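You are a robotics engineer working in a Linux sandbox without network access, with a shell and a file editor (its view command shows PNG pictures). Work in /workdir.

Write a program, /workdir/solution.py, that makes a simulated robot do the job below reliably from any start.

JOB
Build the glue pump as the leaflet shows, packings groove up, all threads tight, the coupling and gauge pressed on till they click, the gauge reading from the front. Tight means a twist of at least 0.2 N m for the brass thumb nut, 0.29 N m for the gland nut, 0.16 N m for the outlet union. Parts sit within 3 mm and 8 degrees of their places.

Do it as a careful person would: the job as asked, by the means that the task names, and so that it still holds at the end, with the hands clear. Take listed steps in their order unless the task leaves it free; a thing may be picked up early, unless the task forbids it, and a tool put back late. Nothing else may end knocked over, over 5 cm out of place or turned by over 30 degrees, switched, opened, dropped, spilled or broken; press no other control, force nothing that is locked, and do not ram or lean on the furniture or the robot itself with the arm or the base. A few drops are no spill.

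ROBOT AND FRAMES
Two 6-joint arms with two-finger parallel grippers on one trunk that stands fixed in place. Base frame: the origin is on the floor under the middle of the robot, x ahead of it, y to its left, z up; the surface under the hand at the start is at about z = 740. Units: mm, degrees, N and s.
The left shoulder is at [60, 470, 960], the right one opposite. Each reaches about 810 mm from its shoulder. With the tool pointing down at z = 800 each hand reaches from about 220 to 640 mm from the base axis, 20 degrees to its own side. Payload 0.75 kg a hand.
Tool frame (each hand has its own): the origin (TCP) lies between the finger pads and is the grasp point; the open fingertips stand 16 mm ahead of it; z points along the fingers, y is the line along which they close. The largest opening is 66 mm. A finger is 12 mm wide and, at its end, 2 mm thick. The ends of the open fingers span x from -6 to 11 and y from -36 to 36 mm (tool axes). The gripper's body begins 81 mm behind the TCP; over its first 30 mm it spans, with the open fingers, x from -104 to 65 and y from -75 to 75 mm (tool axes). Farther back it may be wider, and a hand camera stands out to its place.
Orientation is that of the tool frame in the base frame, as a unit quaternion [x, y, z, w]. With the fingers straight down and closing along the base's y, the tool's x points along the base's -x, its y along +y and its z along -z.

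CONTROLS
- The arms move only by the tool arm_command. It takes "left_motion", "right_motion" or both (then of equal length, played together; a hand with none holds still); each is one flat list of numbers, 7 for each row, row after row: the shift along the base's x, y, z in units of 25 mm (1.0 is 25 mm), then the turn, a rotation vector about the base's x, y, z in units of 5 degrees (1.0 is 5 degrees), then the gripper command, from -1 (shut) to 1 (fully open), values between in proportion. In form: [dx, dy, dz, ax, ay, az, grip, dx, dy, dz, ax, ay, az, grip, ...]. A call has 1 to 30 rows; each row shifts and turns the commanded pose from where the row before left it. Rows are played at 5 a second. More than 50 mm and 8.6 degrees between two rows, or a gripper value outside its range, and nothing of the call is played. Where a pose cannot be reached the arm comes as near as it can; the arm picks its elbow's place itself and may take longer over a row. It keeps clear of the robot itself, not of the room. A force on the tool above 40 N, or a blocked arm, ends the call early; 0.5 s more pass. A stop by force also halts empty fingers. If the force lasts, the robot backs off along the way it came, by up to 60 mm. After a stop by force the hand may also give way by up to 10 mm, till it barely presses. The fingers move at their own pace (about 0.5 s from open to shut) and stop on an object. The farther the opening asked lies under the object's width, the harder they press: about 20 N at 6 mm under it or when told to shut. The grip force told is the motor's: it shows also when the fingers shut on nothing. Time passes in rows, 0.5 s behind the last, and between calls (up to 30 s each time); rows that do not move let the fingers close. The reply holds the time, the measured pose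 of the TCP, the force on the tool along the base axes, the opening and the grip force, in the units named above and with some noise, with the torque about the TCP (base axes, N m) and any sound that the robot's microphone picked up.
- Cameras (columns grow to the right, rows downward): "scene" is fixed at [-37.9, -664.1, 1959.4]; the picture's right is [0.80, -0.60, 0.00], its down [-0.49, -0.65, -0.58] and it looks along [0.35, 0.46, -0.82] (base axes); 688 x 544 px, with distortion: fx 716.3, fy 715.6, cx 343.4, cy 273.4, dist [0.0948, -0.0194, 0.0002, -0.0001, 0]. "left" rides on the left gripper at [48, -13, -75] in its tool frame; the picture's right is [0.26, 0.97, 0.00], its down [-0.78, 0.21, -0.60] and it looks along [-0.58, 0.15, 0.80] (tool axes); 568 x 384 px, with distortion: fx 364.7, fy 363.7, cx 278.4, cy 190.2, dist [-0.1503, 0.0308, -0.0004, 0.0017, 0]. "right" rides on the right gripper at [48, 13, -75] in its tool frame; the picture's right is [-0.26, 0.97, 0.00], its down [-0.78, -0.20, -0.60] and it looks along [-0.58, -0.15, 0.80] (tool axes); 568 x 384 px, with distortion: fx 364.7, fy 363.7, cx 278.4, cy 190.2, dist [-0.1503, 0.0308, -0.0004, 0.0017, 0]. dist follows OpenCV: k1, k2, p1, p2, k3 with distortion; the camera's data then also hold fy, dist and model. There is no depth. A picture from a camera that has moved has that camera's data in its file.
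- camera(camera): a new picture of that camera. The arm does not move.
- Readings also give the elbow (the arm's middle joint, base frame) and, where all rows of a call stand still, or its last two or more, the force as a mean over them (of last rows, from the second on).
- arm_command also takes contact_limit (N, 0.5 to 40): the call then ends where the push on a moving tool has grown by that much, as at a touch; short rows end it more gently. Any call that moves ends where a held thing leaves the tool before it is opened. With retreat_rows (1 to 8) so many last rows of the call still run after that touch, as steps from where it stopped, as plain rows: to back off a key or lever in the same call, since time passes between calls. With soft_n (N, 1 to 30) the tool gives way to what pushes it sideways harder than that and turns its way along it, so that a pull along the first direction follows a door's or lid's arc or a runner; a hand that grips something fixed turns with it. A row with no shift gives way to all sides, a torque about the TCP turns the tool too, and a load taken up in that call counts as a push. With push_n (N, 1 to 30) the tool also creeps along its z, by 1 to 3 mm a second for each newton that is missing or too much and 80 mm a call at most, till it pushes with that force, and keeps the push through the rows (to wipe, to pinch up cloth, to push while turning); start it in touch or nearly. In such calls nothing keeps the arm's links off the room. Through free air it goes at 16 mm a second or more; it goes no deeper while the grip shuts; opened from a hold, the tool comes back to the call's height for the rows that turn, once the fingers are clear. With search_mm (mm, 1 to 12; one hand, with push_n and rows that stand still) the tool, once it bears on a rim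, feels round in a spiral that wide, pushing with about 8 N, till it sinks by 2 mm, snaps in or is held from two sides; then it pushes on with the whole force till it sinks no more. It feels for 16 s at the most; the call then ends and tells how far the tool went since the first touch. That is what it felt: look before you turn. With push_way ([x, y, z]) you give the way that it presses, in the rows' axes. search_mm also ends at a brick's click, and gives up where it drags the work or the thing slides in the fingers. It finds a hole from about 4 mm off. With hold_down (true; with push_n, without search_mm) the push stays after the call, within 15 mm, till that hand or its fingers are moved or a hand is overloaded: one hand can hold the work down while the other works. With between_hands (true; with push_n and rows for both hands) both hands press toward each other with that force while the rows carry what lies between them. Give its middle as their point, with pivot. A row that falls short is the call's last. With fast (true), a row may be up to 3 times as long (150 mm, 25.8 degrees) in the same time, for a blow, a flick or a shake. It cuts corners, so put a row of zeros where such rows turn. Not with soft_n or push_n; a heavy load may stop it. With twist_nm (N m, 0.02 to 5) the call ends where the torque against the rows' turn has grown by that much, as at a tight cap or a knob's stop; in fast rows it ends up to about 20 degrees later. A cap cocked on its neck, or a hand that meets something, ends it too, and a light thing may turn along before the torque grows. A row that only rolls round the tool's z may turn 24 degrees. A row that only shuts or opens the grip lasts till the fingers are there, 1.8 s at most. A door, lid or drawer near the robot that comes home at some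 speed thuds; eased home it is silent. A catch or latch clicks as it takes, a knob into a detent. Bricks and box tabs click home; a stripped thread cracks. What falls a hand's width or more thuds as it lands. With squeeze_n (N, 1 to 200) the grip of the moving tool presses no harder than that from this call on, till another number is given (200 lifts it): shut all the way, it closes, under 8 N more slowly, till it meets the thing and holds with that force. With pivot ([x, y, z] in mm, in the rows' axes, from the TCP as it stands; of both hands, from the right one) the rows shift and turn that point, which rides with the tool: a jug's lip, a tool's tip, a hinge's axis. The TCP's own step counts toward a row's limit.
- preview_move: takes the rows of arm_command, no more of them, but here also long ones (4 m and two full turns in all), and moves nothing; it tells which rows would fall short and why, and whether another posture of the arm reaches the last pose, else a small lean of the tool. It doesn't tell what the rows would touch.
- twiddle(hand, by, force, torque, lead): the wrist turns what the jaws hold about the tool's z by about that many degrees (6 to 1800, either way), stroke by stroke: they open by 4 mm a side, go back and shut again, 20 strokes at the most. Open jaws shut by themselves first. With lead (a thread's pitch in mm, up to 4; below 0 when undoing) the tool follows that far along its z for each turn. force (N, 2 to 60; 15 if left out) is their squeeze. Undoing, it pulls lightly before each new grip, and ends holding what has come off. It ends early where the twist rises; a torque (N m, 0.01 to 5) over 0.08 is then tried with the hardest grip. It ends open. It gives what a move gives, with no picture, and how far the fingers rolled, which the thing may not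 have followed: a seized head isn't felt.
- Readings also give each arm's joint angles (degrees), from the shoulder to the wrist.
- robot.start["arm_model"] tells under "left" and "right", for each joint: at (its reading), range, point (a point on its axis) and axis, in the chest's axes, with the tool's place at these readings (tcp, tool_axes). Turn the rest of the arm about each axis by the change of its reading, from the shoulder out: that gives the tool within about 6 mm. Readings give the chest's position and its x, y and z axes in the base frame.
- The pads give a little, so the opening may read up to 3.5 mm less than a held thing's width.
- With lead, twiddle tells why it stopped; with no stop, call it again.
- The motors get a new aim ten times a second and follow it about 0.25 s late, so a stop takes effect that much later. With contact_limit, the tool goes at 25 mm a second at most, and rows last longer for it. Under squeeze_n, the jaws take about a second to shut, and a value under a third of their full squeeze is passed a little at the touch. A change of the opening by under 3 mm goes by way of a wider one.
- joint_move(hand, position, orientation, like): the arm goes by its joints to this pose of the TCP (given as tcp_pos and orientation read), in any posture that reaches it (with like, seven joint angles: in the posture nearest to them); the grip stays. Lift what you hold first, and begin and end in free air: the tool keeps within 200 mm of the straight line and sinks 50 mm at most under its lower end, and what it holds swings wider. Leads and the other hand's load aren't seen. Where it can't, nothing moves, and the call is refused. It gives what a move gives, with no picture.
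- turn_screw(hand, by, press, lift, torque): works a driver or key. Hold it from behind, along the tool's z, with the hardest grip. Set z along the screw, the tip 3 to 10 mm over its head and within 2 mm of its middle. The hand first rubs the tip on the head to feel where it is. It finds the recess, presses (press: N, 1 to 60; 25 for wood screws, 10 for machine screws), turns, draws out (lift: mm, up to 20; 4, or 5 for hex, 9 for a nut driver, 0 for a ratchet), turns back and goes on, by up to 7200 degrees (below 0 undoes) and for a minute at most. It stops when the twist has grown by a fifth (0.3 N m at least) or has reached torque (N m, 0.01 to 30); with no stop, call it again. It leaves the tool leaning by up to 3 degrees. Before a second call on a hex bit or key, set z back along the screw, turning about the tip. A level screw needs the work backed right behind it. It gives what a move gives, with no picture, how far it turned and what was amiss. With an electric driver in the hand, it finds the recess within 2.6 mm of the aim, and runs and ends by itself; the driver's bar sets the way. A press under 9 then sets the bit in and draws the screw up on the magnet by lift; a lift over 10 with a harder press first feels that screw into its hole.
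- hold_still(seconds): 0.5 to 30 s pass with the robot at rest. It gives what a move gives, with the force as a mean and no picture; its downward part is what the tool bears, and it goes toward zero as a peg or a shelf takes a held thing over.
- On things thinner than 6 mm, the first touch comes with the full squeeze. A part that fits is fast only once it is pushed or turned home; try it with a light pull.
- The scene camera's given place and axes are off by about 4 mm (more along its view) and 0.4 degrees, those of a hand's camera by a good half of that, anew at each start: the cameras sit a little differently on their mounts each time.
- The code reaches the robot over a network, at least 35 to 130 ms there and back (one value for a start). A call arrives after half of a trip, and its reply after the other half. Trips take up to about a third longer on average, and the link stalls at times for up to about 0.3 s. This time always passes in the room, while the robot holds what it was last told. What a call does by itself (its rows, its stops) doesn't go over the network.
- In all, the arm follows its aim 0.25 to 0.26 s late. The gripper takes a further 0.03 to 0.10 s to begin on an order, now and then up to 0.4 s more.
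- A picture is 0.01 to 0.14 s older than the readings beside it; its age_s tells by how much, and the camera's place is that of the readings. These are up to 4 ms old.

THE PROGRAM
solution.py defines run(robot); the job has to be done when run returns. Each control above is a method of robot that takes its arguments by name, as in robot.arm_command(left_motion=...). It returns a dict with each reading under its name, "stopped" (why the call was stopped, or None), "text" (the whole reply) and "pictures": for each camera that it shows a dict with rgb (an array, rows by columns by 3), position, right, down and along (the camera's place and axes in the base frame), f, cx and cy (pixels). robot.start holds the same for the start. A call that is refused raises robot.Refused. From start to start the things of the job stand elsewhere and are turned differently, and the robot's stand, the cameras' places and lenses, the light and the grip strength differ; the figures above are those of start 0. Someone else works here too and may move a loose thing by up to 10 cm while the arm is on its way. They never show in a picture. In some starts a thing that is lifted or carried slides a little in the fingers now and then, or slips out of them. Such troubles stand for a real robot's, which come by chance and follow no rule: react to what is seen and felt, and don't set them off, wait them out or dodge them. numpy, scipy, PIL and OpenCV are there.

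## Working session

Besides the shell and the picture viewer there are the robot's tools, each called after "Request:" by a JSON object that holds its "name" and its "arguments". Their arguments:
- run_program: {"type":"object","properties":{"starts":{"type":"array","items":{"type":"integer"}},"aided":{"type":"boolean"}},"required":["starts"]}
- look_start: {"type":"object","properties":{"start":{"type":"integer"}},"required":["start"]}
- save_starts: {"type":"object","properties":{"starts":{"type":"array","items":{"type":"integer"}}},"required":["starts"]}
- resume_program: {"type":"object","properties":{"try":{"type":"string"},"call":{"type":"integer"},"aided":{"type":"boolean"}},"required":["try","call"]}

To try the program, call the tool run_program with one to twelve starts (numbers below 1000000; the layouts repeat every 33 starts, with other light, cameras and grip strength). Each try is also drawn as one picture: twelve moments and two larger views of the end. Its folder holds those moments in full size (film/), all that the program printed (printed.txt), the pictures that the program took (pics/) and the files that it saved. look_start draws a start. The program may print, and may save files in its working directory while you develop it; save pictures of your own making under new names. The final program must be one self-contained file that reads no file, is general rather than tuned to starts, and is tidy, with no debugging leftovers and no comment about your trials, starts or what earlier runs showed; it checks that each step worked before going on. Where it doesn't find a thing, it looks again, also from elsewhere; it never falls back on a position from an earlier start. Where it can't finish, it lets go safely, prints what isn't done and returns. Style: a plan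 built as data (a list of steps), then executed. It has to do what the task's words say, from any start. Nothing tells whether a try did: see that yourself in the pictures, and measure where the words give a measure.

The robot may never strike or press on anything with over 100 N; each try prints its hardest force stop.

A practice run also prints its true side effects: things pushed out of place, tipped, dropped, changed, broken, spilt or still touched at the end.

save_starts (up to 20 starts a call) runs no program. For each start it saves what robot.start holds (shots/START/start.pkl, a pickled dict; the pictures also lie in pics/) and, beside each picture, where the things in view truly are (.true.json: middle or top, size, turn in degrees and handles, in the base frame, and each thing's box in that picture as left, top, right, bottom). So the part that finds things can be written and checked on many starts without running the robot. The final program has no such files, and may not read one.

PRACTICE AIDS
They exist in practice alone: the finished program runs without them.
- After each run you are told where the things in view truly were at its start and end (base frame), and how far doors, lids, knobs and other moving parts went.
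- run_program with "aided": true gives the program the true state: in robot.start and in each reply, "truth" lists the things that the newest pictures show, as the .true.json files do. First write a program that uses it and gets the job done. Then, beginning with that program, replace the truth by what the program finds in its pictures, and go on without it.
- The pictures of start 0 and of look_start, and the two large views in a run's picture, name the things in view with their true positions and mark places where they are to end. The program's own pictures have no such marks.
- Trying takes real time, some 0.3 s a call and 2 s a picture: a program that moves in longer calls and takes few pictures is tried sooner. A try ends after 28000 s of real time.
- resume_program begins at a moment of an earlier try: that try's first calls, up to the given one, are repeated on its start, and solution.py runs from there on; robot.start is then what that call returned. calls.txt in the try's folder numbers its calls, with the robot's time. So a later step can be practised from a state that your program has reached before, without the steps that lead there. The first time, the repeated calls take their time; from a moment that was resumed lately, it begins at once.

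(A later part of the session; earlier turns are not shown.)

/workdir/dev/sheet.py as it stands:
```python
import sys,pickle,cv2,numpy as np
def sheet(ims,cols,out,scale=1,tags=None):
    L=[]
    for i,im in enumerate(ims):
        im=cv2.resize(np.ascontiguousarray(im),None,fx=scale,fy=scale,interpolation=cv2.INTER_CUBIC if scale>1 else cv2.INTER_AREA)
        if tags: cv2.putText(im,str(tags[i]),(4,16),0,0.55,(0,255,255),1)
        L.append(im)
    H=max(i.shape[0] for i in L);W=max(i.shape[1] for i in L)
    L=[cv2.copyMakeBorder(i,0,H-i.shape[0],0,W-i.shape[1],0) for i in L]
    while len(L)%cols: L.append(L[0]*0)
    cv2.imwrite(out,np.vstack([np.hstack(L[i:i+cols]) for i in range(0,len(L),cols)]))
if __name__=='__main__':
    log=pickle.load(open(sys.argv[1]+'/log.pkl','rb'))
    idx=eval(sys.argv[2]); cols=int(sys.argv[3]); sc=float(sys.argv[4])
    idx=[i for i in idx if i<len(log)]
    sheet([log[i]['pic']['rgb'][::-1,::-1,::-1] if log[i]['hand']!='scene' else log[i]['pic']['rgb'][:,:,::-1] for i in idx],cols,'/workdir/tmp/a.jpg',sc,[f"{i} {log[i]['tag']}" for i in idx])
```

```bash
cd /workdir; sed -n 236,470p src/e_hands.py
```

```text
        for arm, rest in product(self.arms, kind.rests()):
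            change = np.clip(part.tilt() - rest[0], 0, 92)
            takes = {side: costs(arm, side, -change, part, headings) for side in (1, -1)}
            if not -10 < part.tilt() - rest[0] < 105 or rest[0] > 160 or min(map(min, takes.values())) > 500:
                continue
            for spot in self.world.free_spots(part, 60, (arm, 0)):
                body, onward = resting(kind, rest, 0, spot), 0
                if rest[0]:
                    onward = 30 + np.min([costs(*way, -min(rest[0], 92), body, BEARINGS) for way in product(self.arms, (1, -1))], 0)
                for side, take in takes.items():
                    put = costs(arm, side, change, body, BEARINGS) + onward
                    first, second, back = headings[take.argmin()], BEARINGS[put.argmin()], 90 - 90 * side
                    choices.append((take.min() + put.min(), Move(arm, grip, hand_axes(first + back, 7 - side * change / 2),
                                    hand_axes(second + back, 7 + side * change / 2), resting(kind, rest, second, spot))))
        cost, move = min(choices, key=lambda choice: choice[0], default=(1e4, None))
        note("turn", kind=kind.name, cost=cost, tilt=part.tilt(), to=move and (move.arm.name, round(move.where.tilt()), move.where.base, round(move.take[2, 0], 2)))
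        if cost > 800:
            raise Impasse(f"no hand can stand the {kind.name} up again")
        return move

    # ---------------------------------------------------------- looking closely

    def look_from(self, arm, poses, body, worth, onward=None):
        """Takes a picture of the body from the best of these (position, axes, merit) that has a clear way onward.

        worth rates what each would show.
        """
        opening = arm.opening if self.load else WIDEST
        view, points = self.views[arm].imagined(arm.joints, opening), self.hull(arm, opening)
        pillars, choices = pillars_of(self.bodies(body) + [body]), []
        near = [other for other in self.bodies(body) if norm((other.base - body.base)[:2]) < other.kind.radius + other.kind.height]
        for wanted, axes, merit in poses:
            position = arm.within_reach(wanted, axes)
            try:
                joints = arm.solve(position, axes)
            except Trouble:
                continue
            held = [self.in_world(self.load.held, position, axes)] if self.load else []
            margin = np.minimum(joints - arm.limits[:, 0], arm.limits[:, 1] - joints).min()
            hull, shifts = arm.hull(joints, points), [0] if onward is None else np.outer([0, 0.35, 0.7], onward - position)
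            choices.append((merit * worth(view.imagined(joints, opening), near + held) - max(10 - margin, 0) ** 2
                            - max(self.world.crowding(hull + shift, pillars) for shift in shifts) - max(20 - joints[4], 0) ** 2
                            - max(into_body(arm, joints).min(0).max() + 4, 0) ** 2, position, axes))
        if not choices:
            raise Trouble(f"the {arm.name} hand cannot look at the {body.kind.name}")
        self.travel(arm, *max(choices, key=lambda choice: choice[0])[1:], None if self.load else WIDEST, rest=2)
        return self.look(arm)

    def look_at(self, arm, body, axes):
        """Takes a close, steep picture of the body, if that can be with the tool turned like these axes."""
        spot, turns = np.r_[body.middle()[:2], body.columns()[:, 3].max()], [(axes, 1)]
        if axes[2, 0] < -0.2:
            outward = heading(spot - arm.shoulder)
            turns += [(hand_axes(heading(axes[:, 1]) - 90), 0.9)]
            turns += [(hand_axes(outward, lean) @ spin(roll), 0.75) for lean in (20, 42) for roll in (-150, 150)]
        poses = [(spot + turned @ [max(22, body.kind.radius) + x, y, -z], turned, merit * (1 - np.hypot(x, y) / 150))
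                 for turned, merit in turns for x in (-20, 0, 20) for y in (-20, 0, 20) for z in (50, 75, 105, 140)]

        def worth(view, others):
            sight = view.eye - spot
            return 700 * view.edges(body, others, 8)[3] * max(sight[2], 0) ** 1.5 / norm(sight) ** 2

        return self.look_from(arm, poses, body, worth)

    def vantages(self, spot):
        """Places from which to look for something near that spot, and then anywhere."""
        arm = min(self.arms, key=lambda arm: norm(spot - arm.shoulder))
        for swerve, back, height in (0, 70, 980), (-70, 110, 990), (70, 110, 990), (0, 190, 1010), (0, 0, 1000):
            axes = hand_axes(heading(spot - arm.shoulder) + swerve, -12)
            position = np.r_[np.clip(spot[:2] + back * axes[:2, 0], [260, -600], [500, self.world.wall - 140]), height]
            yield arm, arm.within_reach(position, axes), axes
        for arm in sorted(self.arms, key=lambda other: other is not arm):
            for pose in SURVEY:
                yield arm, *self.listed_pose(arm, *pose)

    def search_for(self, kind, spot, unrest):
        """Finds a part that is no longer where it was, however it lies."""
        for vantage in self.vantages(spot):
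            self.travel(*vantage, WIDEST, rest=2)
            view = self.look(vantage[0])
            found = [view.lying_at(kind, stray, self.bodies(), 8 + kind.height / 4, kind.rests(max(unrest, KNOCKED)))
                     for stray in self.world.strays(view)]
            found = [body for body in found if view.has_colour(body)]
            found += [view.fit(Body(kind, sighting.place()), self.bodies()) for sighting in sightings_in(view, [*LOOSE, FOOT])
                      if sighting.kind is kind and sighting.merit > 0.2]
            note("search", view, *found, ev=[round(body.evidence) for body in found])
            taken = self.mirages + [body.middle() for body in self.bodies()]
            found = [body for body in found if (body.support > 0.45 or body.evidence > 35) and body.shown > 0.6
                     and all(norm(body.middle() - other) > 10 for other in taken)]
            if found:
                part = max(found, key=lambda body: body.evidence * (1 + 0.3 * (body.tilt() < 25)))
                part.unrest = max(unrest, KNOCKED * (part.tilt() > 25))
                if part.tilt() < 25:
                    self.world.find_heading(part, [view])
                self.world.parts.append(part)
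                return part
        doubtful, self.mirages = self.mirages, []
        raise (Trouble if doubtful else Impasse)(f"the {kind.name} was not found")

    def see_closely(self, arm, part, axes):
        """The part as a close picture shows it."""
        view, kind = self.look_at(arm, part, axes), part.kind
        seen = view.fit(part, self.bodies(part), reach=8)
        if len(kind.rests(part.unrest)) > 1:
            sight, ground = part.middle() - view.eye, self.world.ground(part.middle())
            spot = view.eye + sight * (ground - view.eye)[2] / sight[2]
            seen = view.lying_at(kind, spot, self.bodies(part), 10, kind.rests(part.unrest))
            if not 25 < seen.tilt() < 160:
                seen.axes = spin(part.heading() - seen.heading()) @ seen.axes
        if kind is GAUGE and seen.tilt() < 25:
            self.world.find_heading(seen, [view])
        note("pick", view, seen, moved=seen.base - part.base, yaw=seen.heading(), tilt=seen.tilt(), truth=lab_truth(self.robot, seen))
        return seen

    # ---------------------------------------------------------- taking and leaving

    def fetch(self, part, goal, rise):
        """Takes the part so that it can be put at goal, first standing it up or handing it over if need be."""
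        for _ in range(12):
            move = self.plan_turn(part) if part.tilt() > 25 else self.plan_move(part, goal, rise)
            seen = self.see_closely(move.arm, part, move.take)
            if seen.support < (0.4 if part.kind.ball else 0.28) - 0.01 * self.failures:
                self.world.parts.remove(part)
                self.mirages.append(part.middle())
                part = self.search_for(part.kind, part.base, part.unrest)
                continue
            turned, tipped = wrap(seen.heading() - part.heading()), seen.tilt() - part.tilt()
            part.base, part.axes = seen.base, seen.axes
            if abs(turned) < 12 and abs(tipped) < 12:
                self.pick(part, move._replace(take=spin(turned) @ move.take))
                if move.where is goal:
                    return
                self.set_down(move.where, move.put)
        raise Trouble(f"the {part.kind.name} could not be picked up")

    def reach_round(self, arm, part, grip, axes):
        """Brings the open fingers down on both sides of the part."""
        position = grip.tool_at(part, axes)
        self.travel(arm, np.r_[position[:2], part.columns()[:, 3].max() + 11 - (axes @ [grip.x, 0, TIPS])[2]], axes, grip.open)
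        arm.trim(np.zeros(3), position, 0.9)
        arm.descend(np.zeros(3), position)

    @staticmethod
    def close_on(arm, part, grip):
        arm.set_grip(0, squeeze_n=grip.squeeze)
        if not grip.holds(arm.opening):
            raise Trouble(f"the fingers did not close on the {part.kind.name}")

    @staticmethod
    def open_off(arm, part, grip):
        position, axes = arm.pose()
        arm.set_grip(grip.width + 10)
        arm.lift(max(part.columns()[:, 3].max() + 12 - (position + TIPS * axes[:, 2])[2], 12), 15, learn=False)

    def pick(self, part, move):
        arm, unrest, part.unrest = move.arm, part.unrest, max(part.unrest, KNOCKED)
        self.reach_round(arm, part, move.grip, move.take)
        position, turned = arm.pose()
        self.close_on(arm, part, move.grip)
        note("grip", opening=arm.opening, force=arm.reply[arm.name + "_finger_force"], miss=position - move.grip.tool_at(part, move.take))
        part.unrest, base = unrest, (part.base - position) @ turned * [1, 0, 1] + [0, move.grip.y, 0]
        self.world.parts.remove(part)
        self.load = Load(move, part, Body(part.kind, base, turned.T @ part.axes))
        arm.lift(32, 12)

    def set_down(self, where, axes):
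        arm, part, point = self.active, self.load.part, self.load.held.base
        self.travel(arm, where.base + 14 * UP - axes @ point, axes)
        arm.descend(point, where.base + 0.5 * UP)
        part.base, part.axes = where.base, where.axes
        self.world.parts.append(part)
        self.let_go()

    def put_aside(self):
        """Sets the load down on a free spot of the table, lying as it did when it was taken."""
        (arm, grip, take, _, _), part, _ = self.load
        lean, rest = np.degrees(np.arcsin(-take[2, 0])), min(part.kind.rests(), key=lambda rest: abs(rest[0] - part.tilt()))
        choices = [(cost, bearing, spot) for spot in self.world.free_spots(part, 35, (arm, lean)) for cost, bearing in
                   zip(self.awkwardness(arm, lean, resting(part.kind, rest, 0, spot), grip, self.bodies(), BEARINGS), BEARINGS)]
        if not choices:
            raise Trouble("there is no free spot on the table")
        _, bearing, spot = min(choices, key=lambda choice: choice[0])
        facing = part.heading() + bearing - heading(take[:, 1]) + 90
        self.set_down(resting(part.kind, rest, facing, spot), hand_axes(bearing, lean))

    def back_off(self):
        """Opens fingers that carry nothing, and rises a little."""
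        arm = self.active
        if arm:
            self.load = None if arm.is_empty() else self.load
            if arm.grip == 0 and not self.load:
                arm.set_grip(arm.opening + 10)
            arm.lift(15, 5, learn=False)

    def withdraw(self):
        """Leaves the hands empty and clear of the work."""
        for self.failures in range(3):
            try:
                if self.failures or self.load or self.active and self.active.grip == 0:
                    self.back_off()
                if self.load:
                    self.put_aside()
                return self.park()
            except Trouble as trouble:
                print(f"While withdrawing: {trouble}")

    def let_go(self):
        (move, _, held), self.load = self.load, None
        self.open_off(move.arm, self.in_world(held, *move.arm.pose()), move.grip)

    @staticmethod
    def in_world(held, position, axes):
        return Body(held.kind, position + axes @ held.base, axes @ held.axes)

    def see_held(self, view):
        """Learns from the picture how the part sits in the fingers."""
        held = self.load.held
        doubt = (1.5, 0.3, 1, 0.01, 0.01, 0.01) if held.kind.ball else (2, 1.5, 1, 1, 3, 3)
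        seen = view.fit(self.in_world(held, view.at, view.hand), reach=3, doubt=doubt, frame=view.hand)
        if held.kind is GAUGE:
            seen.axes = spin(wrap(np.argmax(view.needle(seen)) - NEEDLE - seen.heading())) @ seen.axes
        base, axes = (seen.base - view.at) @ view.hand, view.hand.T @ seen.axes
        note("held", view, seen, moved=base - held.base, tilt=turn_between(held.axes, axes))
        if seen.support > 0.28:
            held.base, held.axes = base, axes
        return self.in_world(held, view.at, view.hand)
```

```bash
cd /workdir; cat src/f_job.py
```

```text
from e_hands import *


# ------------------------------------------------------------------ the job

# at: the part's place in the foot's frame. entries: the heights of its underside at which it starts onto something.
# release: the height at which the fingers leave it. thread: its turns, and the twist that counts as tight.
Step = namedtuple("Step", "kind at entries release put_on fasten thread", defaults=[None, None])

PLAN = [
    Step(SEAT, (0, 0, 20), [26], 20, "seat"),
    Step(LARGE_BALL, (0, 0, 30.5), [36], 32, "lay"),
    Step(CAGE, (0, 0, 28), [49, 36], 28, "seat"),
    Step(CYLINDER, (0, 0, 20), [62], 20, "seat"),
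    Step(GASKET, (0, 0, 82), [96], 92.5, "hook"),
    Step(PISTON, (0, 0, 61.5), [96], 61.5, "seat"),
    Step(CASTING, (0, 0, 90), [162, 115], 90, "seat"),
    *[Step(NUT, (x, y, 107.3), [121], 114.5, "slide", "tighten", (6, 0.2)) for x, y, _ in CORNERS],
    Step(RING, (0, 0, 107), [162], 138, "slide"),
    Step(BLUE, (0, 0, 115), [162], 138, "slide"),
    Step(WHITE, (0, 0, 123), [162], 138, "slide"),
    Step(BLUE, (0, 0, 131), [162], 138, "slide"),
    Step(GLAND, (0, 0, 123), [162], 129, "slide", "tighten", (4, 0.29)),
    Step(COUPLING, (0, 0, 151.5), [162], 155, "slide", "press"),
    Step(SMALL_BALL, (*BOSS_AT[:2], 30), [34], 32.5, "lay"),
    Step(UNION, (*BOSS_AT[:2], 20.5), [44, 34], 25, "slide", "tighten", (3, 0.16)),
    Step(GAUGE, (*NIPPLE_AT[:2], 26), [38], 30, "slide", "press"),
]
SUNKEN = RING, BLUE, WHITE
ATTEMPTS = 9

# The bearings of the hand at the start and the end of a stroke round a part.
Stroke = namedtuple("Stroke", "arm lean first last")


class Job(Hands):
    """Builds the pump, step by step."""

    # placed: the present step's part, once it is on the pump. lost_at: where it got away. turned: how far it is screwed on.
    placed, lost_at, turned = None, None, 0.0

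    def place_of(self, step, height):
        return Body(step.kind, self.world.pump.point(*step.at[:2], height), self.world.pump.axes)

    def level(self, point):
        """How far a point lies above the underside of the pump's foot, as that was last seen."""
        return point[2] - self.world.pump.base[2]

    def height(self):
        """The level of the held part's underside."""
        return self.level(self.active.rates(self.load.held.base)[0])

    def see_pump(self, view, part, near):
        """Learns from the picture where the pump stands, going most by what is near a point; tells how well it was seen."""
        pump = self.world.pump
        whole = view.fit(Body(pump.kind, [*pump.base[:2], TABLE], pump.axes), [part], 7, (3, 3, 2.5, 0.01, 0.01, 1.5))
        seen = view.fit(whole, [part], 0, (1, 1, 0.3, 0.01, 0.01, 0.3), near=near)
        note("pump", view, seen, part, whole=whole.support, local=seen.base - whole.base, moved=seen.base - pump.base, yaw=wrap(seen.heading() - pump.heading()))
        if max(whole.support, seen.support) > 0.28 - 0.01 * self.failures:
            pump.base, pump.axes = seen.base, spin(seen.heading())
            return True
        return False

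    def carry_out(self, step):
        goal, pump = self.place_of(step, step.release), self.world.pump
        self.mirages.clear()
        for self.failures in range(ATTEMPTS):
            try:
                if self.failures:
                    self.recover(step, goal)
                if not self.placed:
                    self.put_on(step, goal)
                if step.fasten:
                    getattr(self, step.fasten)(step)
                self.inspect(step)
                break
            except Trouble as trouble:
                print(f"{step.kind.name}: {trouble}")
                note("TROUBLE", why=trouble)
        else:
            raise Impasse(f"{ATTEMPTS} attempts at the {step.kind.name} failed")
        self.world.parts.remove(self.placed)
        pump.kind, self.placed = pump_of([*pump.kind.pieces, (step.kind, step.at)]), None

    def recover(self, step, goal):
        """Frees the hand. A part that is rightly held for its place stays in it, but is gripped anew now and then."""
        if self.load and self.active.is_empty():
            at = self.active.rates(self.load.held.base)[0]
            if norm((at - goal.base)[:2]) < 8 and self.height() < step.entries[0] + 10 * (step.kind not in SUNKEN):
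                self.leave_on_pump(step)
            else:
                self.lost_at = at
        self.back_off()
        if self.load and not (self.load.move.where is goal and self.load.move.grip.holds(self.active.opening) and self.failures % 3):
            self.put_aside()

    # ---------------------------------------------------------- putting a part on

    def put_on(self, step, goal):
        if not self.load:
            parts, lost = [part for part in self.world.parts if part.kind is step.kind], self.lost_at is not None
            if lost or not parts:
                parts, self.lost_at = [self.search_for(step.kind, self.lost_at if lost else goal.base, FALLEN * lost)], None
            self.fetch(min(parts, key=lambda part: norm(part.base - goal.base)), goal, step.entries[0] + 30 - step.release)
        self.heard.clear()
        getattr(self, step.put_on)(step, self.aim(step))
        self.leave_on_pump(step)
        self.let_go()

    def leave_on_pump(self, step):
        self.placed, self.turned = self.place_of(step, step.release if step.fasten else step.at[2]), 0.0
        self.world.parts.append(self.placed)

    def aim(self, step):
        """Shows the held part and its place to the camera together; tells the axes that hold it upright."""
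        pump, axes, held = self.world.pump, self.load.move.put, self.load.held
        entry, level = self.place_of(step, step.entries[0]).base, spin(heading(axes[:, 1]) - 90)
        near, position = (entry, max(32, step.kind.radius + 16)), entry - axes @ held.base
        poses = [(position + level @ [x, y, z], axes, 1 - norm([x, y, z - 26]) / 200)
                 for x in (-50, -32, -16, -4, 8, 22) for y in range(-40, 41, 10) for z in (15, 26, 50)]

        def worth(view, others):
            points = view.edges(pump, others, 8, near)[0]
            return 8 * np.sqrt(np.exp(-2 * (norm(points - entry, axis=1) / near[1]) ** 2).sum())

        view = self.look_from(self.active, poses, pump, worth, position + 12 * UP)
        if not self.see_pump(view, self.see_held(view), near):
            raise Trouble("its place is not to be seen")
        axes = turn(np.degrees(cross(axes @ held.axes[:, 2], UP))) @ axes
        return spin(wrap(pump.heading() - heading(axes @ held.axes[:, 0]), step.kind.period)) @ axes if step.kind.period else axes

    def lay(self, step, axes):
        """Lowers a ball into its hollow."""
        arm, point, end = self.active, self.load.held.base, self.place_of(step, step.release).base
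        arm.go(arm.line(end + 12 * UP - axes @ point, axes, 15))
        arm.trim(point, end, 0.6)
        arm.descend(point, end)
        note("laid", **lab_where(self, end))
        if self.height() > step.release + 5:
            raise Trouble("it did not come down into its hollow")

    def sink_onto(self, entry, axes, hover=4):
        """Lines the held part up just over entry, and lets it sink a little past that."""
        arm, point, level = self.active, self.load.held.base, self.level(entry)
        if self.height() > level + 14 or norm((arm.rates(point)[0] - entry)[:2]) > 5:
            arm.go(arm.line(entry + (hover + 7) * UP - axes @ point, axes, 15))
        if self.height() > level + 1:
            arm.descend(point, arm.above(point, entry, hover))
            arm.trim(point, entry, 0.4, arc=True)
        note("hover", **lab_where(self, entry))
        arm.sink(max(self.height() - level + 6, 1), point)
        note("sunk", **lab_where(self, entry))

    def jiggle(self, goal, level, widths):
        """Presses the held part lightly down and lets it circle round goal, till it has sunk to that level."""
        arm, point, kind = self.active, self.load.held.base, self.load.held.kind
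        for width in widths:
            if self.height() > level:
                arm.push(point, goal, 2 if kind in SUNKEN else 3)
                arm.wiggle(point, goal, width, 3.0 * (kind is CASTING))
                note("wiggled", **lab_where(self, goal))
        return self.height() <= level

    def slide(self, step, axes):
        """Slides the held part on, down to where the fingers leave it."""
        arm, point, end = self.active, self.load.held.base, self.place_of(step, step.release).base
        for level in step.entries:
            entry = self.place_of(step, level).base
            self.sink_onto(entry, axes)
            if not self.jiggle(entry, max(level - 3.5, step.at[2] + 3.2), (1.1, 1.6, 1.6)):
                raise Trouble("it did not go on")
        if self.height() > step.release + 2:
            arm.go(arm.line(end - axes @ point, axes, 5), learn=False)
            note("down", **lab_where(self, end))
        if step.fasten and self.height() > step.release + 3:
            self.settle(end)
        if step.put_on == "slide" and self.height() > step.release + (12 if step.kind in SUNKEN else 5 + self.failures):
            raise Trouble("it stuck on its way down")

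    def settle(self, end):
        """Pushes the held part lightly down, and jiggles it if it is still high; tells how high it then was."""
        self.active.push(self.load.held.base, end, 4)
        note("push", **lab_where(self, end))
        self.jiggle(end, self.level(end) + 2, [1.1])
        height = self.height()
        self.active.relax()
        return height

    def seat(self, step, axes):
        """Slides the held part on till it stands firmly."""
        self.slide(step, axes)
        if self.settle(self.place_of(step, step.release).base) > step.release + 3 + 1.5 * self.failures:
            raise Trouble("it did not go right down")

    def hook(self, step, axes):
        """Hooks the far side of a ring over a rim, and then draws the held side over it."""
        rim, out = self.place_of(step, step.entries[0]).base, axes[:, 1]
        self.sink_onto(rim + 2 * out, turn(cross(UP, out) * 7) @ axes, 6)
        self.jiggle(rim - 1.5 * out, self.level(rim) - 8, [0.9])
        self.jiggle(rim - 1.5 * out, self.level(rim) - 4, [1.3, 1.3])
        if self.height() > self.level(rim) - 2 + self.failures:
            raise Trouble("it did not go over the rim")
        self.active.relax()

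    # ---------------------------------------------------------- checking it

    def find_on_pump(self, step, arm, axes):
        """The part that was left on the pump, as a close picture shows it."""
        part, pump, sunken = self.placed, self.world.pump, step.kind in SUNKEN
        level = self.level(part.base)
        for swerve in 0, 70, -70:
            view = self.look_at(arm, self.place_of(step, step.release) if sunken else part, spin(swerve) @ axes)
            self.see_pump(view, part, (part.mark(), 75))
            part.base = self.place_of(step, level).base
            levels = np.arange(step.release - 3 if sunken else step.at[2], step.release + 14, 3)
            fits = [view.fit(self.place_of(step, height), [pump], doubt=(0.7, 0.7, 3, 3, 3, 2)) for height in levels]
            seen = max(fits, key=lambda fit: fit.support + 0.1 * (abs(fit.base[2] - part.base[2]) < 3))
            if step.kind is GAUGE:
                self.world.find_heading(seen, [view])
            note("inspect", view, seen, pump, d=seen.base - self.place_of(step, step.at[2]).base, tilt=seen.tilt(), all=lab_fits(fits, step), truth=lab_truth(self.robot, seen))
            if sunken:
                return seen if seen.support > 0.62 and view.has_colour(seen) else self.place_of(step, step.at[2])
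            if seen.support > (0.48 if step.kind.ball else 0.34 - 0.01 * self.failures):
                return seen
        self.world.parts.remove(part)
        self.placed, self.lost_at = None, part.base
        raise Trouble("it is not in its place")

    def inspect(self, step):
        seen = self.find_on_pump(step, self.active, self.active.pose()[1])
        if self.level(seen.base) - step.at[2] > (11 if step.kind is GASKET else 3.5) + self.failures / 2:
            self.placed.base = seen.base
            if not step.fasten:
                self.placed = None
            raise Trouble("it sits too high")
        if step.kind is GAUGE and abs(wrap(seen.heading() - self.world.pump.heading())) > 4 + self.failures / 2:
            raise Trouble("it does not read from the front")

    # ---------------------------------------------------------- making it fast

    def plan_strokes(self):
        """The widest stroke that a hand, as upright as may be, can make round the part on the pump."""
        grip, choices = self.turning_grip(3), []
        for lean in LEANS:
            if choices and min(choice[0] for choice in choices) < lean ** 2 / 40 + 20:
                break
            for arm in self.arms:
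                costs = self.awkwardness(arm, lean, self.placed, grip, self.bodies(), BEARINGS, 25) + 8 * (arm is not self.active)
                choices += [(np.roll(costs, -index)[:count + 1].max() + 300 / count + lean ** 2 / 40, Stroke(arm, lean, last + STRIDE * count, last))
                            for index, last in enumerate(BEARINGS) for count in range(3, 19)]
        cost, stroke = min(choices, key=lambda choice: choice[0])
        note("strokes", cost=cost, arm=stroke.arm.name, lean=stroke.lean, first=stroke.first, last=stroke.last)
        return stroke

    def turning_grip(self, x):
        grip = GRIPS[self.placed.kind]
        return Grip(grip.width, grip.height - 0.5, 10, x=x)

    def take_hold(self, step, stroke, grip, ahead=0.0):
        """Looks at the part on the pump and brings the open fingers round it, near the middle of the stroke."""
        middle, part = (stroke.first + stroke.last) / 2, self.placed
        seen = self.find_on_pump(step, stroke.arm, hand_axes(middle, stroke.lean))
        part.base[:2], part.axes = seen.base[:2], spin(seen.heading())
        self.reach_round(stroke.arm, part, grip, hand_axes(middle + ahead, stroke.lean))
        return seen

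    @staticmethod
    def bearing(stroke):
        middle = (stroke.first + stroke.last) / 2
        return middle + wrap(heading(stroke.arm.pose()[1][:, 1]) - 90 - middle)

    def circle(self, stroke, grip, end, stride):
        """Motor angles that take the hand round the part's axis to that bearing."""
        path, start = [stroke.arm.joints], self.bearing(stroke)
        for bearing in np.linspace(start, end, int(abs(end - start) / stride) + 2):
            axes = hand_axes(bearing, stroke.lean)
            path.append(stroke.arm.solve(grip.tool_at(self.placed, axes), axes, path[-1]))
        return np.array(path[1:])

    def centre(self, arm):
        """Shut fingers tell where the part's axis lies between them."""
        position, axes = arm.pose()
        self.placed.base[:2] += axes[:2, 1] * ((position + TIPS * axes[:, 2] - self.placed.base)[:2] @ axes[:2, 1])

    @staticmethod
    def resists(arm, path, twist):
        """Runs along the path; tells whether that twist ended the move."""
        try:
            arm.go(path, learn=False, twist_nm=twist)
        except Stopped as stop:
            if "torque" not in str(stop):
                raise
            return True
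        return False

    def tighten(self, step):
        """Screws the part down, and on till it withstands more than the twist that is asked for."""
        stroke, tight = self.plan_strokes(), step.thread[1]
        for misses in range(4):
            self.run_down(step, stroke, max(0.6 * tight, 0.1) + 0.025 * misses)
            if self.prove(step, stroke) > tight * (1.12 - 0.04 * min(misses + self.failures, 3)):
                return
        raise Trouble("it did not come tight")

    def run_down(self, step, stroke, twist):
        """Turns the part stroke by stroke, till the twist rises."""
        arm, part, grip, whole = stroke.arm, self.placed, self.turning_grip(2.5), 360 * step.thread[0]
        descent = (step.release - step.at[2]) / whole
        seen = self.take_hold(step, stroke, grip)
        self.turned = min(self.turned, whole, max((step.release + 2.5 - self.level(seen.base)) / descent, 0))
        while True:
            self.close_on(arm, part, grip)
            self.centre(arm)
            start, stopped = self.bearing(stroke), False
            if self.turned + start - stroke.last < whole - 30:
                arm.go(self.circle(stroke, grip, stroke.last, 14)[1:], learn=False, fast=True)
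            else:
                stopped = self.resists(arm, self.circle(stroke, grip, stroke.last, 7)[1:], twist)
            self.centre(arm)
            self.turned += start - self.bearing(stroke)
            part.base[2] = self.place_of(step, max(step.release - descent * self.turned, step.at[2])).base[2]
            note("stroke", turned=self.turned, stopped=stopped, op=arm.opening, d=arm.pose()[0] - grip.tool_at(part, arm.pose()[1]), c=part.base - seen.base, tw=arm.reply[arm.name + "_wrist_torque"][2])
            if stopped or self.turned > whole + 720:
                return self.open_off(arm, part, grip)
            arm.set_grip(grip.open)
            arm.go(self.circle(stroke, grip, stroke.first, 22)[1:], fast=True)

    def prove(self, step, stroke):
        """Turns the part on in short steps, in the best grip, for as long as the twist grows; tells how much it withstood."""
        arm, part, grip, enough = stroke.arm, self.placed, self.turning_grip(4), 1.5 * step.thread[1]
        self.take_hold(step, stroke, grip, 15)
        start, twists = self.bearing(stroke), [0.05]
        while True:
            self.close_on(arm, part, grip)
            self.centre(arm)
            before = max(twists)
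            for joints in self.circle(stroke, grip, start - 30, 4)[1:]:
                arm.go([joints], learn=False)
                twists.append(arm.twist())
                if twists[-1] > enough:
                    break
            note("prove", rolled=start - self.bearing(stroke), op=arm.opening, fr=arm.friction[5], tw=np.round(twists[-8:], 2).tolist())
            arm.relax()
            if not before + 0.015 < max(twists) <= enough:
                self.open_off(arm, part, grip)
                return max(twists)
            arm.set_grip(grip.open)
            arm.go(self.circle(stroke, grip, start, 8)[1:], learn=False)

    def clicked(self):
        return [word for word in self.heard if word in ("snap", "pop")][-1:] == ["snap"]

    def press(self, step):
        """Turns the part to its heading and presses it on, harder and harder, till it is heard to click."""
        if self.clicked() and not self.failures:
            return
        stroke, part, grip = self.plan_strokes(), self.placed, self.turning_grip(4)
        arm, seen = stroke.arm, self.take_hold(step, stroke, grip)
        self.close_on(arm, part, grip)
        askew = wrap(seen.heading() - self.world.pump.heading()) if step.kind.period else 0
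        if abs(askew) > 2:
            arm.go(self.circle(stroke, grip, np.clip(self.bearing(stroke) - askew, stroke.last, stroke.first), 3)[1:], learn=False)
        position, axes = arm.pose()
        point = (part.base - position) @ axes * [1, 0, 1]
        for force in [-3] * bool(self.failures) + [4, 7, 10, 14, 18, 23]:
            if not self.clicked():
                arm.push(point, position + axes @ point, force)
                note("press", force=force, d=arm.rates(point)[0] - part.base, heard=list(self.heard))
        arm.relax()
        self.open_off(arm, part, grip)
        if not self.clicked():
            raise Trouble("no click was heard")
        part.base = self.place_of(step, step.at[2]).base


def run(robot):
    job, left = Job(robot), list(PLAN)
    try:
        job.survey()
        while left:
            job.carry_out(left[0])
            del left[0]
            note("DONE", state=job)
        print("The pump is built.")
    except (Trouble, Impasse) as reason:
        print(f"Stopping: {reason}. Not done: " + ", ".join(step.kind.name for step in left))
    job.withdraw()
```

```bash
cd /workdir; cat dev/lab.py; cat dev/ov.py; cat dev/x.py; cat dev/n.sh dev/s.sh; ls; ls runs 2>/dev/null | tail -20
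```

```text
"""development harness: notes, overlays, checkpoints"""
import sys,pickle,time,builtins,os; sys.path[:0]=['/workdir/dev','/workdir/src']
import numpy as np,cv2
np.set_printoptions(suppress=True,precision=1,linewidth=200,floatmode='fixed')
LOG=[]; N=[0]
class Rec:
    def __init__(s,robot): s._r=robot; s.start=robot.start; s.Refused=robot.Refused; s.n=0; s.last=None; s.log=[]
    def __getattr__(s,n):
        if n.startswith('__'): raise AttributeError(n)
        f=getattr(s._r,n)
        def g(**kw):
            r=f(**kw); s.n+=1; s.last=r
            if 'truth' in r: s.truth=r['truth']
            t=r['text']; extra=[l for l in t.split('\n') if not any(l.startswith(k) for k in('clock','left_','right_','chest'))]
            with open('replies.txt','a') as o: o.write(f"{s.n} {n} {({k:v for k,v in kw.items() if 'motion' not in k})} t={r.get('clock')} {' | '.join(extra) if n!='camera' else ''}\n")
            return r
        return g
ROBOT=[None]
def fmt(v): return f'{v:.2f}' if isinstance(v,(float,np.floating)) else str(v)
def lab_truth(robot,goal):
    return ' '.join(f"{t['name'].split()[-1]}({t['centre'][0]:.0f},{t['centre'][1]:.0f},{t['centre'][2]-740:.0f} t{t['tilt']} y{t['yaw']:.0f})" for t in getattr(robot,'truth',[]) if NAMES.get(t['name'])==goal.kind.name and np.linalg.norm(np.array(t['centre'][:2])-goal.base[:2])<25)
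NAMES={'pump foot':'pump foot','ceramic valve seat':'valve seat','large steel ball':'large ball','brass ball cage':'ball cage','pump cylinder':'cylinder','orange gasket':'gasket','pump piston':'piston','top casting':'top casting','support ring':'support ring','blue packing':'blue packing','white packing':'white packing','small steel ball':'small ball','brass thumb nut':'thumb nut','gland nut':'gland nut','red rod coupling':'coupling','outlet union':'outlet union','pressure gauge':'gauge'}
builtins.lab_truth=lab_truth
def lab_where(job,at):
    a=job.active; return dict(d=a.rates(job.load.held.base)[0]-at,F=np.array(a.reply[a.name+'_contact_force']),op=a.opening)
builtins.lab_where=lab_where
builtins.lab_fits=lambda fits,step:' '.join(f"{f.support:.2f}@{f.base[2]-740-step.at[2]:.0f}" for f in fits)
def note(tag,view=None,*bodies,**kw):
    if 'state' in kw:
        job=kw['state']; k=len(job.world.pump.kind.pieces)-6
        with open(f'cp_{k}.pkl','wb') as f: P(f).dump((ROBOT[0].n,job))
        kw=dict(step=k,clock=job.active.reply['clock'] if job.active else 0)
    s=f"{ROBOT[0].n if ROBOT[0] else ''} {tag} "+' '.join(f'[{b.kind.name} {b.base} s{b.support:.2f} v{b.shown:.2f}]' for b in bodies)+' '+' '.join(f'{k}={fmt(v)}' for k,v in kw.items())
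    if view is not None:
        N[0]+=1; s+=f' #{N[0]}'; sc=1.5; W=np.array([567,383]); im=cv2.resize(np.ascontiguousarray(view.rgb[::-1,::-1,::-1]),None,fx=sc,fy=sc,interpolation=cv2.INTER_CUBIC)
        for b in bodies:
            for p in view.edges(b,[o for o in bodies if o is not b],5)[1]: cv2.circle(im,tuple(((W-p+.5)*sc*16-8).astype(int).tolist()),12,(255,0,255),-1,cv2.LINE_AA,4)
        os.makedirs('ov',exist_ok=True); cv2.putText(im,f'{N[0]} {tag}',(5,20),0,.7,(0,255,255),2); cv2.imwrite(f'ov/{N[0]:03d}.jpg',im)
        r=view.arm.robot; view.arm.robot=None
        pickle.dump((tag,view,[(b.kind.name,b.base,b.axes) for b in bodies]),open(f'ov/{N[0]:03d}.pkl','wb')); view.arm.robot=r
    with open('notes.txt','a') as o: o.write(s+'\n')
builtins.note=note
import b_shapes
KINDS={k.name:k for k in vars(b_shapes).values() if isinstance(k,b_shapes.Kind)}
class P(pickle.Pickler):
    def persistent_id(s,o):
        if isinstance(o,Rec): return 'robot'
        if isinstance(o,b_shapes.Kind) and KINDS.get(o.name) is o: return o.name
        if isinstance(o,np.ndarray) and o.shape[:2]==(384,568): return 'none'
class U(pickle.Unpickler):
    def persistent_load(s,i): return ROBOT[0] if i=='robot' else None if i=='none' else KINDS[i]
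def save(name,state):
    with open(f'cp_{name}.pkl','wb') as f: P(f).dump((ROBOT[0].n,state))
    note('checkpoint '+str(name))
def restore(path):
    n,state=U(open(path,'rb')).load()
    if ROBOT[0]: ROBOT[0].n=n
    return state
def begin(robot): ROBOT[0]=Rec(robot); return ROBOT[0]
import a_arm
_follow=a_arm.Arm.go
def follow(self,path,*a,**kw):
    q0=self.joints.copy(); a0=self.aim.copy(); r=_follow(self,path,*a,**kw)
    with open('follow.txt','a') as o: o.write(f"{ROBOT[0].n if ROBOT[0] else 0} {self.name[0]} n{len(path)} "+' '.join(k+'='+','.join(f'{x:.2f}' for x in v) for k,v in dict(want=path[-1]-q0,daim=self.aim-a0,got=self.joints-q0,lead=self.aim-self.joints,sag=self.sag,fr=self.friction,q=self.joints).items())+'\n')
    return r
a_arm.Arm.go=follow
def run_all(robot,plan=None):
    import f_job,traceback
    job=f_job.Job(begin(robot)); left=list(plan or f_job.PLAN); job.survey()
    while left:
        try: job.carry_out(left[0]); del left[0]; note("DONE",state=job)
        except Exception as e:
            print('IMPASSE',left[0].kind.name,repr(e)); note('IMPASSE',why=e)
            if not isinstance(e,(f_job.Trouble,f_job.Impasse)): traceback.print_exc(file=sys.stdout)
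            left=left[max(1,len(left)-3):]; job.withdraw(); job.placed=job.lost_at=None
    job.withdraw(); print('end')
import sys,glob,cv2; sys.path[:0]=['/workdir/dev']
from sheet import sheet
d=sorted(glob.glob(f'/workdir/runs/{sys.argv[1]}*'),key=len)[0]; fs=[f'{d}/ov/{i:03d}.jpg' for i in eval(sys.argv[2])]
ims=[i for i in map(cv2.imread,fs) if i is not None]; c=int(sys.argv[3]); sheet(ims,c,'/workdir/tmp/a.jpg',float(sys.argv[4]) if len(sys.argv)>4 else min(1,1700/c/852))
import lab; from f_job import *
import f_job
def load(path):
    H=lab.restore(path)
    for v in H.views.values():
        v.rgb=np.zeros((384,568,3),np.uint8); v.free=v.beside_fingers()
    return H
def go_on(job,upto=99):
    left=PLAN[len(job.world.pump.kind.pieces)-6:upto]
    try:
        while left:
            job.carry_out(left[0]); del left[0]; note("DONE",state=job)
    except (Trouble,Impasse) as t: print("Not done",t)
    job.withdraw()
#!/bin/bash
# notes of a run: n.sh RUN_start from to [width]
d=/workdir/runs/$1; sed 's/np.float64//g; s/np.int64//g; s/  */ /g; s/(the readings are from after the stop)//; s/; the commanded pose is now the measured one//' $d/notes.txt | awk -v a=${2:-0} -v b=${3:-99999} '$1>=a && $1<=b' | cut -c1-${4:-200}
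#!/bin/bash
# s.sh RUN "kind" stepno [lines] [width]
bash /workdir/dev/n.sh $1 0 99999 330 | awk -v k="$2" -v n=$3 'n>1 && $0 ~ "DONE step="(n-1)" "{f=1;next} n==1{f=1} f{print} $0 ~ "DONE step="n" "{exit}' | grep -v "trim tries=[0-2]\|pump \[pump" | sed 's/\[pump[a-z ]* \[[^]]*\] \(s[0-9.]*\)[^]]*\]/P\1/; s/\[[a-z][a-z ]* \[[^]]*\] \(s[0-9.]*\) \(v[0-9.]*\)\]/\1 \2/; s/cost=((\([0-9]*\)[^,]*,/c\1/; s/all=.*truth//; s/least=.*//' | cut -c1-${5:-125} | head -${4:-30}
dev
follow.txt
pics
runs
shots
solution.py
src
src_v1
src_v2
src_v3
src_v4
start0
tmp
033_start24
033_start27
033_start28
033_start3
033_start5
033_start8
034_start2
035_start13
036_start1
036_start11
036_start16
036_start26
036_start31
036_start35
036_start4
036_start51
036_start57
036_start6
036_start60
036_start9
```

```bash
cd /workdir; bash dev/s.sh 036_start35 x 19 60 210; python3 dev/ov.py 036_start35 "range(133,145)" 3
```

```text
1132 plan kind=gauge arm=right lean=15 cost=2.42 relay=[310.0 -10.0 740.0]
1135 pick s0.73 v1.00 moved=[ 0.6 -0.1 -0.0] yaw=-67.00 tilt=0.00 truth= #132
1138 descend tries=2 owed=-0.87 miss=[-1.7 -0.8 -1.8]
1139 grip opening=42.10 force=32.70 miss=[-1.7 -0.8 -1.8]
1142 descend tries=1 owed=-0.98 miss=[-0.7 -0.6 -0.0]
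1144 plan kind=gauge arm=left lean=8 cost=6.84 relay=None
1147 pick s0.63 v1.00 moved=[-1.1 -1.3 0.0] yaw=-45.00 tilt=0.00 truth=gauge(304,-13,15 t0 y-43) #133
1149 descend tries=1 owed=-1.44 miss=[-0.0 1.2 0.3]
1150 grip opening=42.60 force=32.80 miss=[-0.0 1.2 0.3]
1153 held s0.71 v0.76 moved=[-0.5 0.1 -0.9] tilt=[ 0.2 -0.8 1.2] #134
1155 descend tries=1 owed=-0.51 miss=[-0.6 0.2 -0.0]
1156 hover d=[ 1.1 -0.5 3.1] F=[ 5.1 -3.5 3.9] op=42.60
1157 sunk d=[-0.2 0.1 -3.7] F=[ 2.2 -2.3 5.4] op=42.60
1158 down d=[-0.7 -0.7 0.5] F=[ 3.3 -2.1 4.9] op=42.60
1160 strokes cost=43.48 arm=left lean=-12 first=430 last=340
1164 inspect s0.46 v1.00 Ps0.00 d=[ 0.5 -1.1 6.1] tilt=0.00 =gauge(485,214,42 t0 y-123) #137
1169 descend tries=2 owed=0.62 miss=[-1.3 1.0 -0.9]
1176 inspect s0.42 v1.00 Ps0.00 d=[-1.2 -1.1 4.9] tilt=0.00 =gauge(484,214,41 t0 y-130) #139
1176 TROUBLE why=it sits too high
1177 strokes cost=50.16 arm=left lean=-12 first=420 last=340
1179 inspect s0.45 v1.00 Ps0.00 d=[-1.4 -1.4 5.3] tilt=0.00 =gauge(484,214,41 t0 y-130) #141
1181 descend tries=1 owed=-2.71 miss=[-2.7 1.2 -1.0]
1188 inspect s0.46 v1.00 Ps0.00 d=[-1.4 -1.5 5.1] tilt=0.00 =gauge(485,214,41 t0 y-133) #143
1188 TROUBLE why=it sits too high
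1189 strokes cost=51.71 arm=left lean=-12 first=420 last=340
1191 inspect s0.45 v1.00 Ps0.00 d=[-1.4 -1.3 5.2] tilt=0.00 =gauge(485,214,41 t0 y-133) #145
1194 descend tries=2 owed=-2.50 miss=[ 0.4 0.5 -2.5]
1200 inspect s0.45 v1.00 Ps0.00 d=[-0.1 -1.1 4.4] tilt=0.00 =gauge(485,214,41 t0 y-133) #147
1200 DONE step=19 clock=2174.40
```

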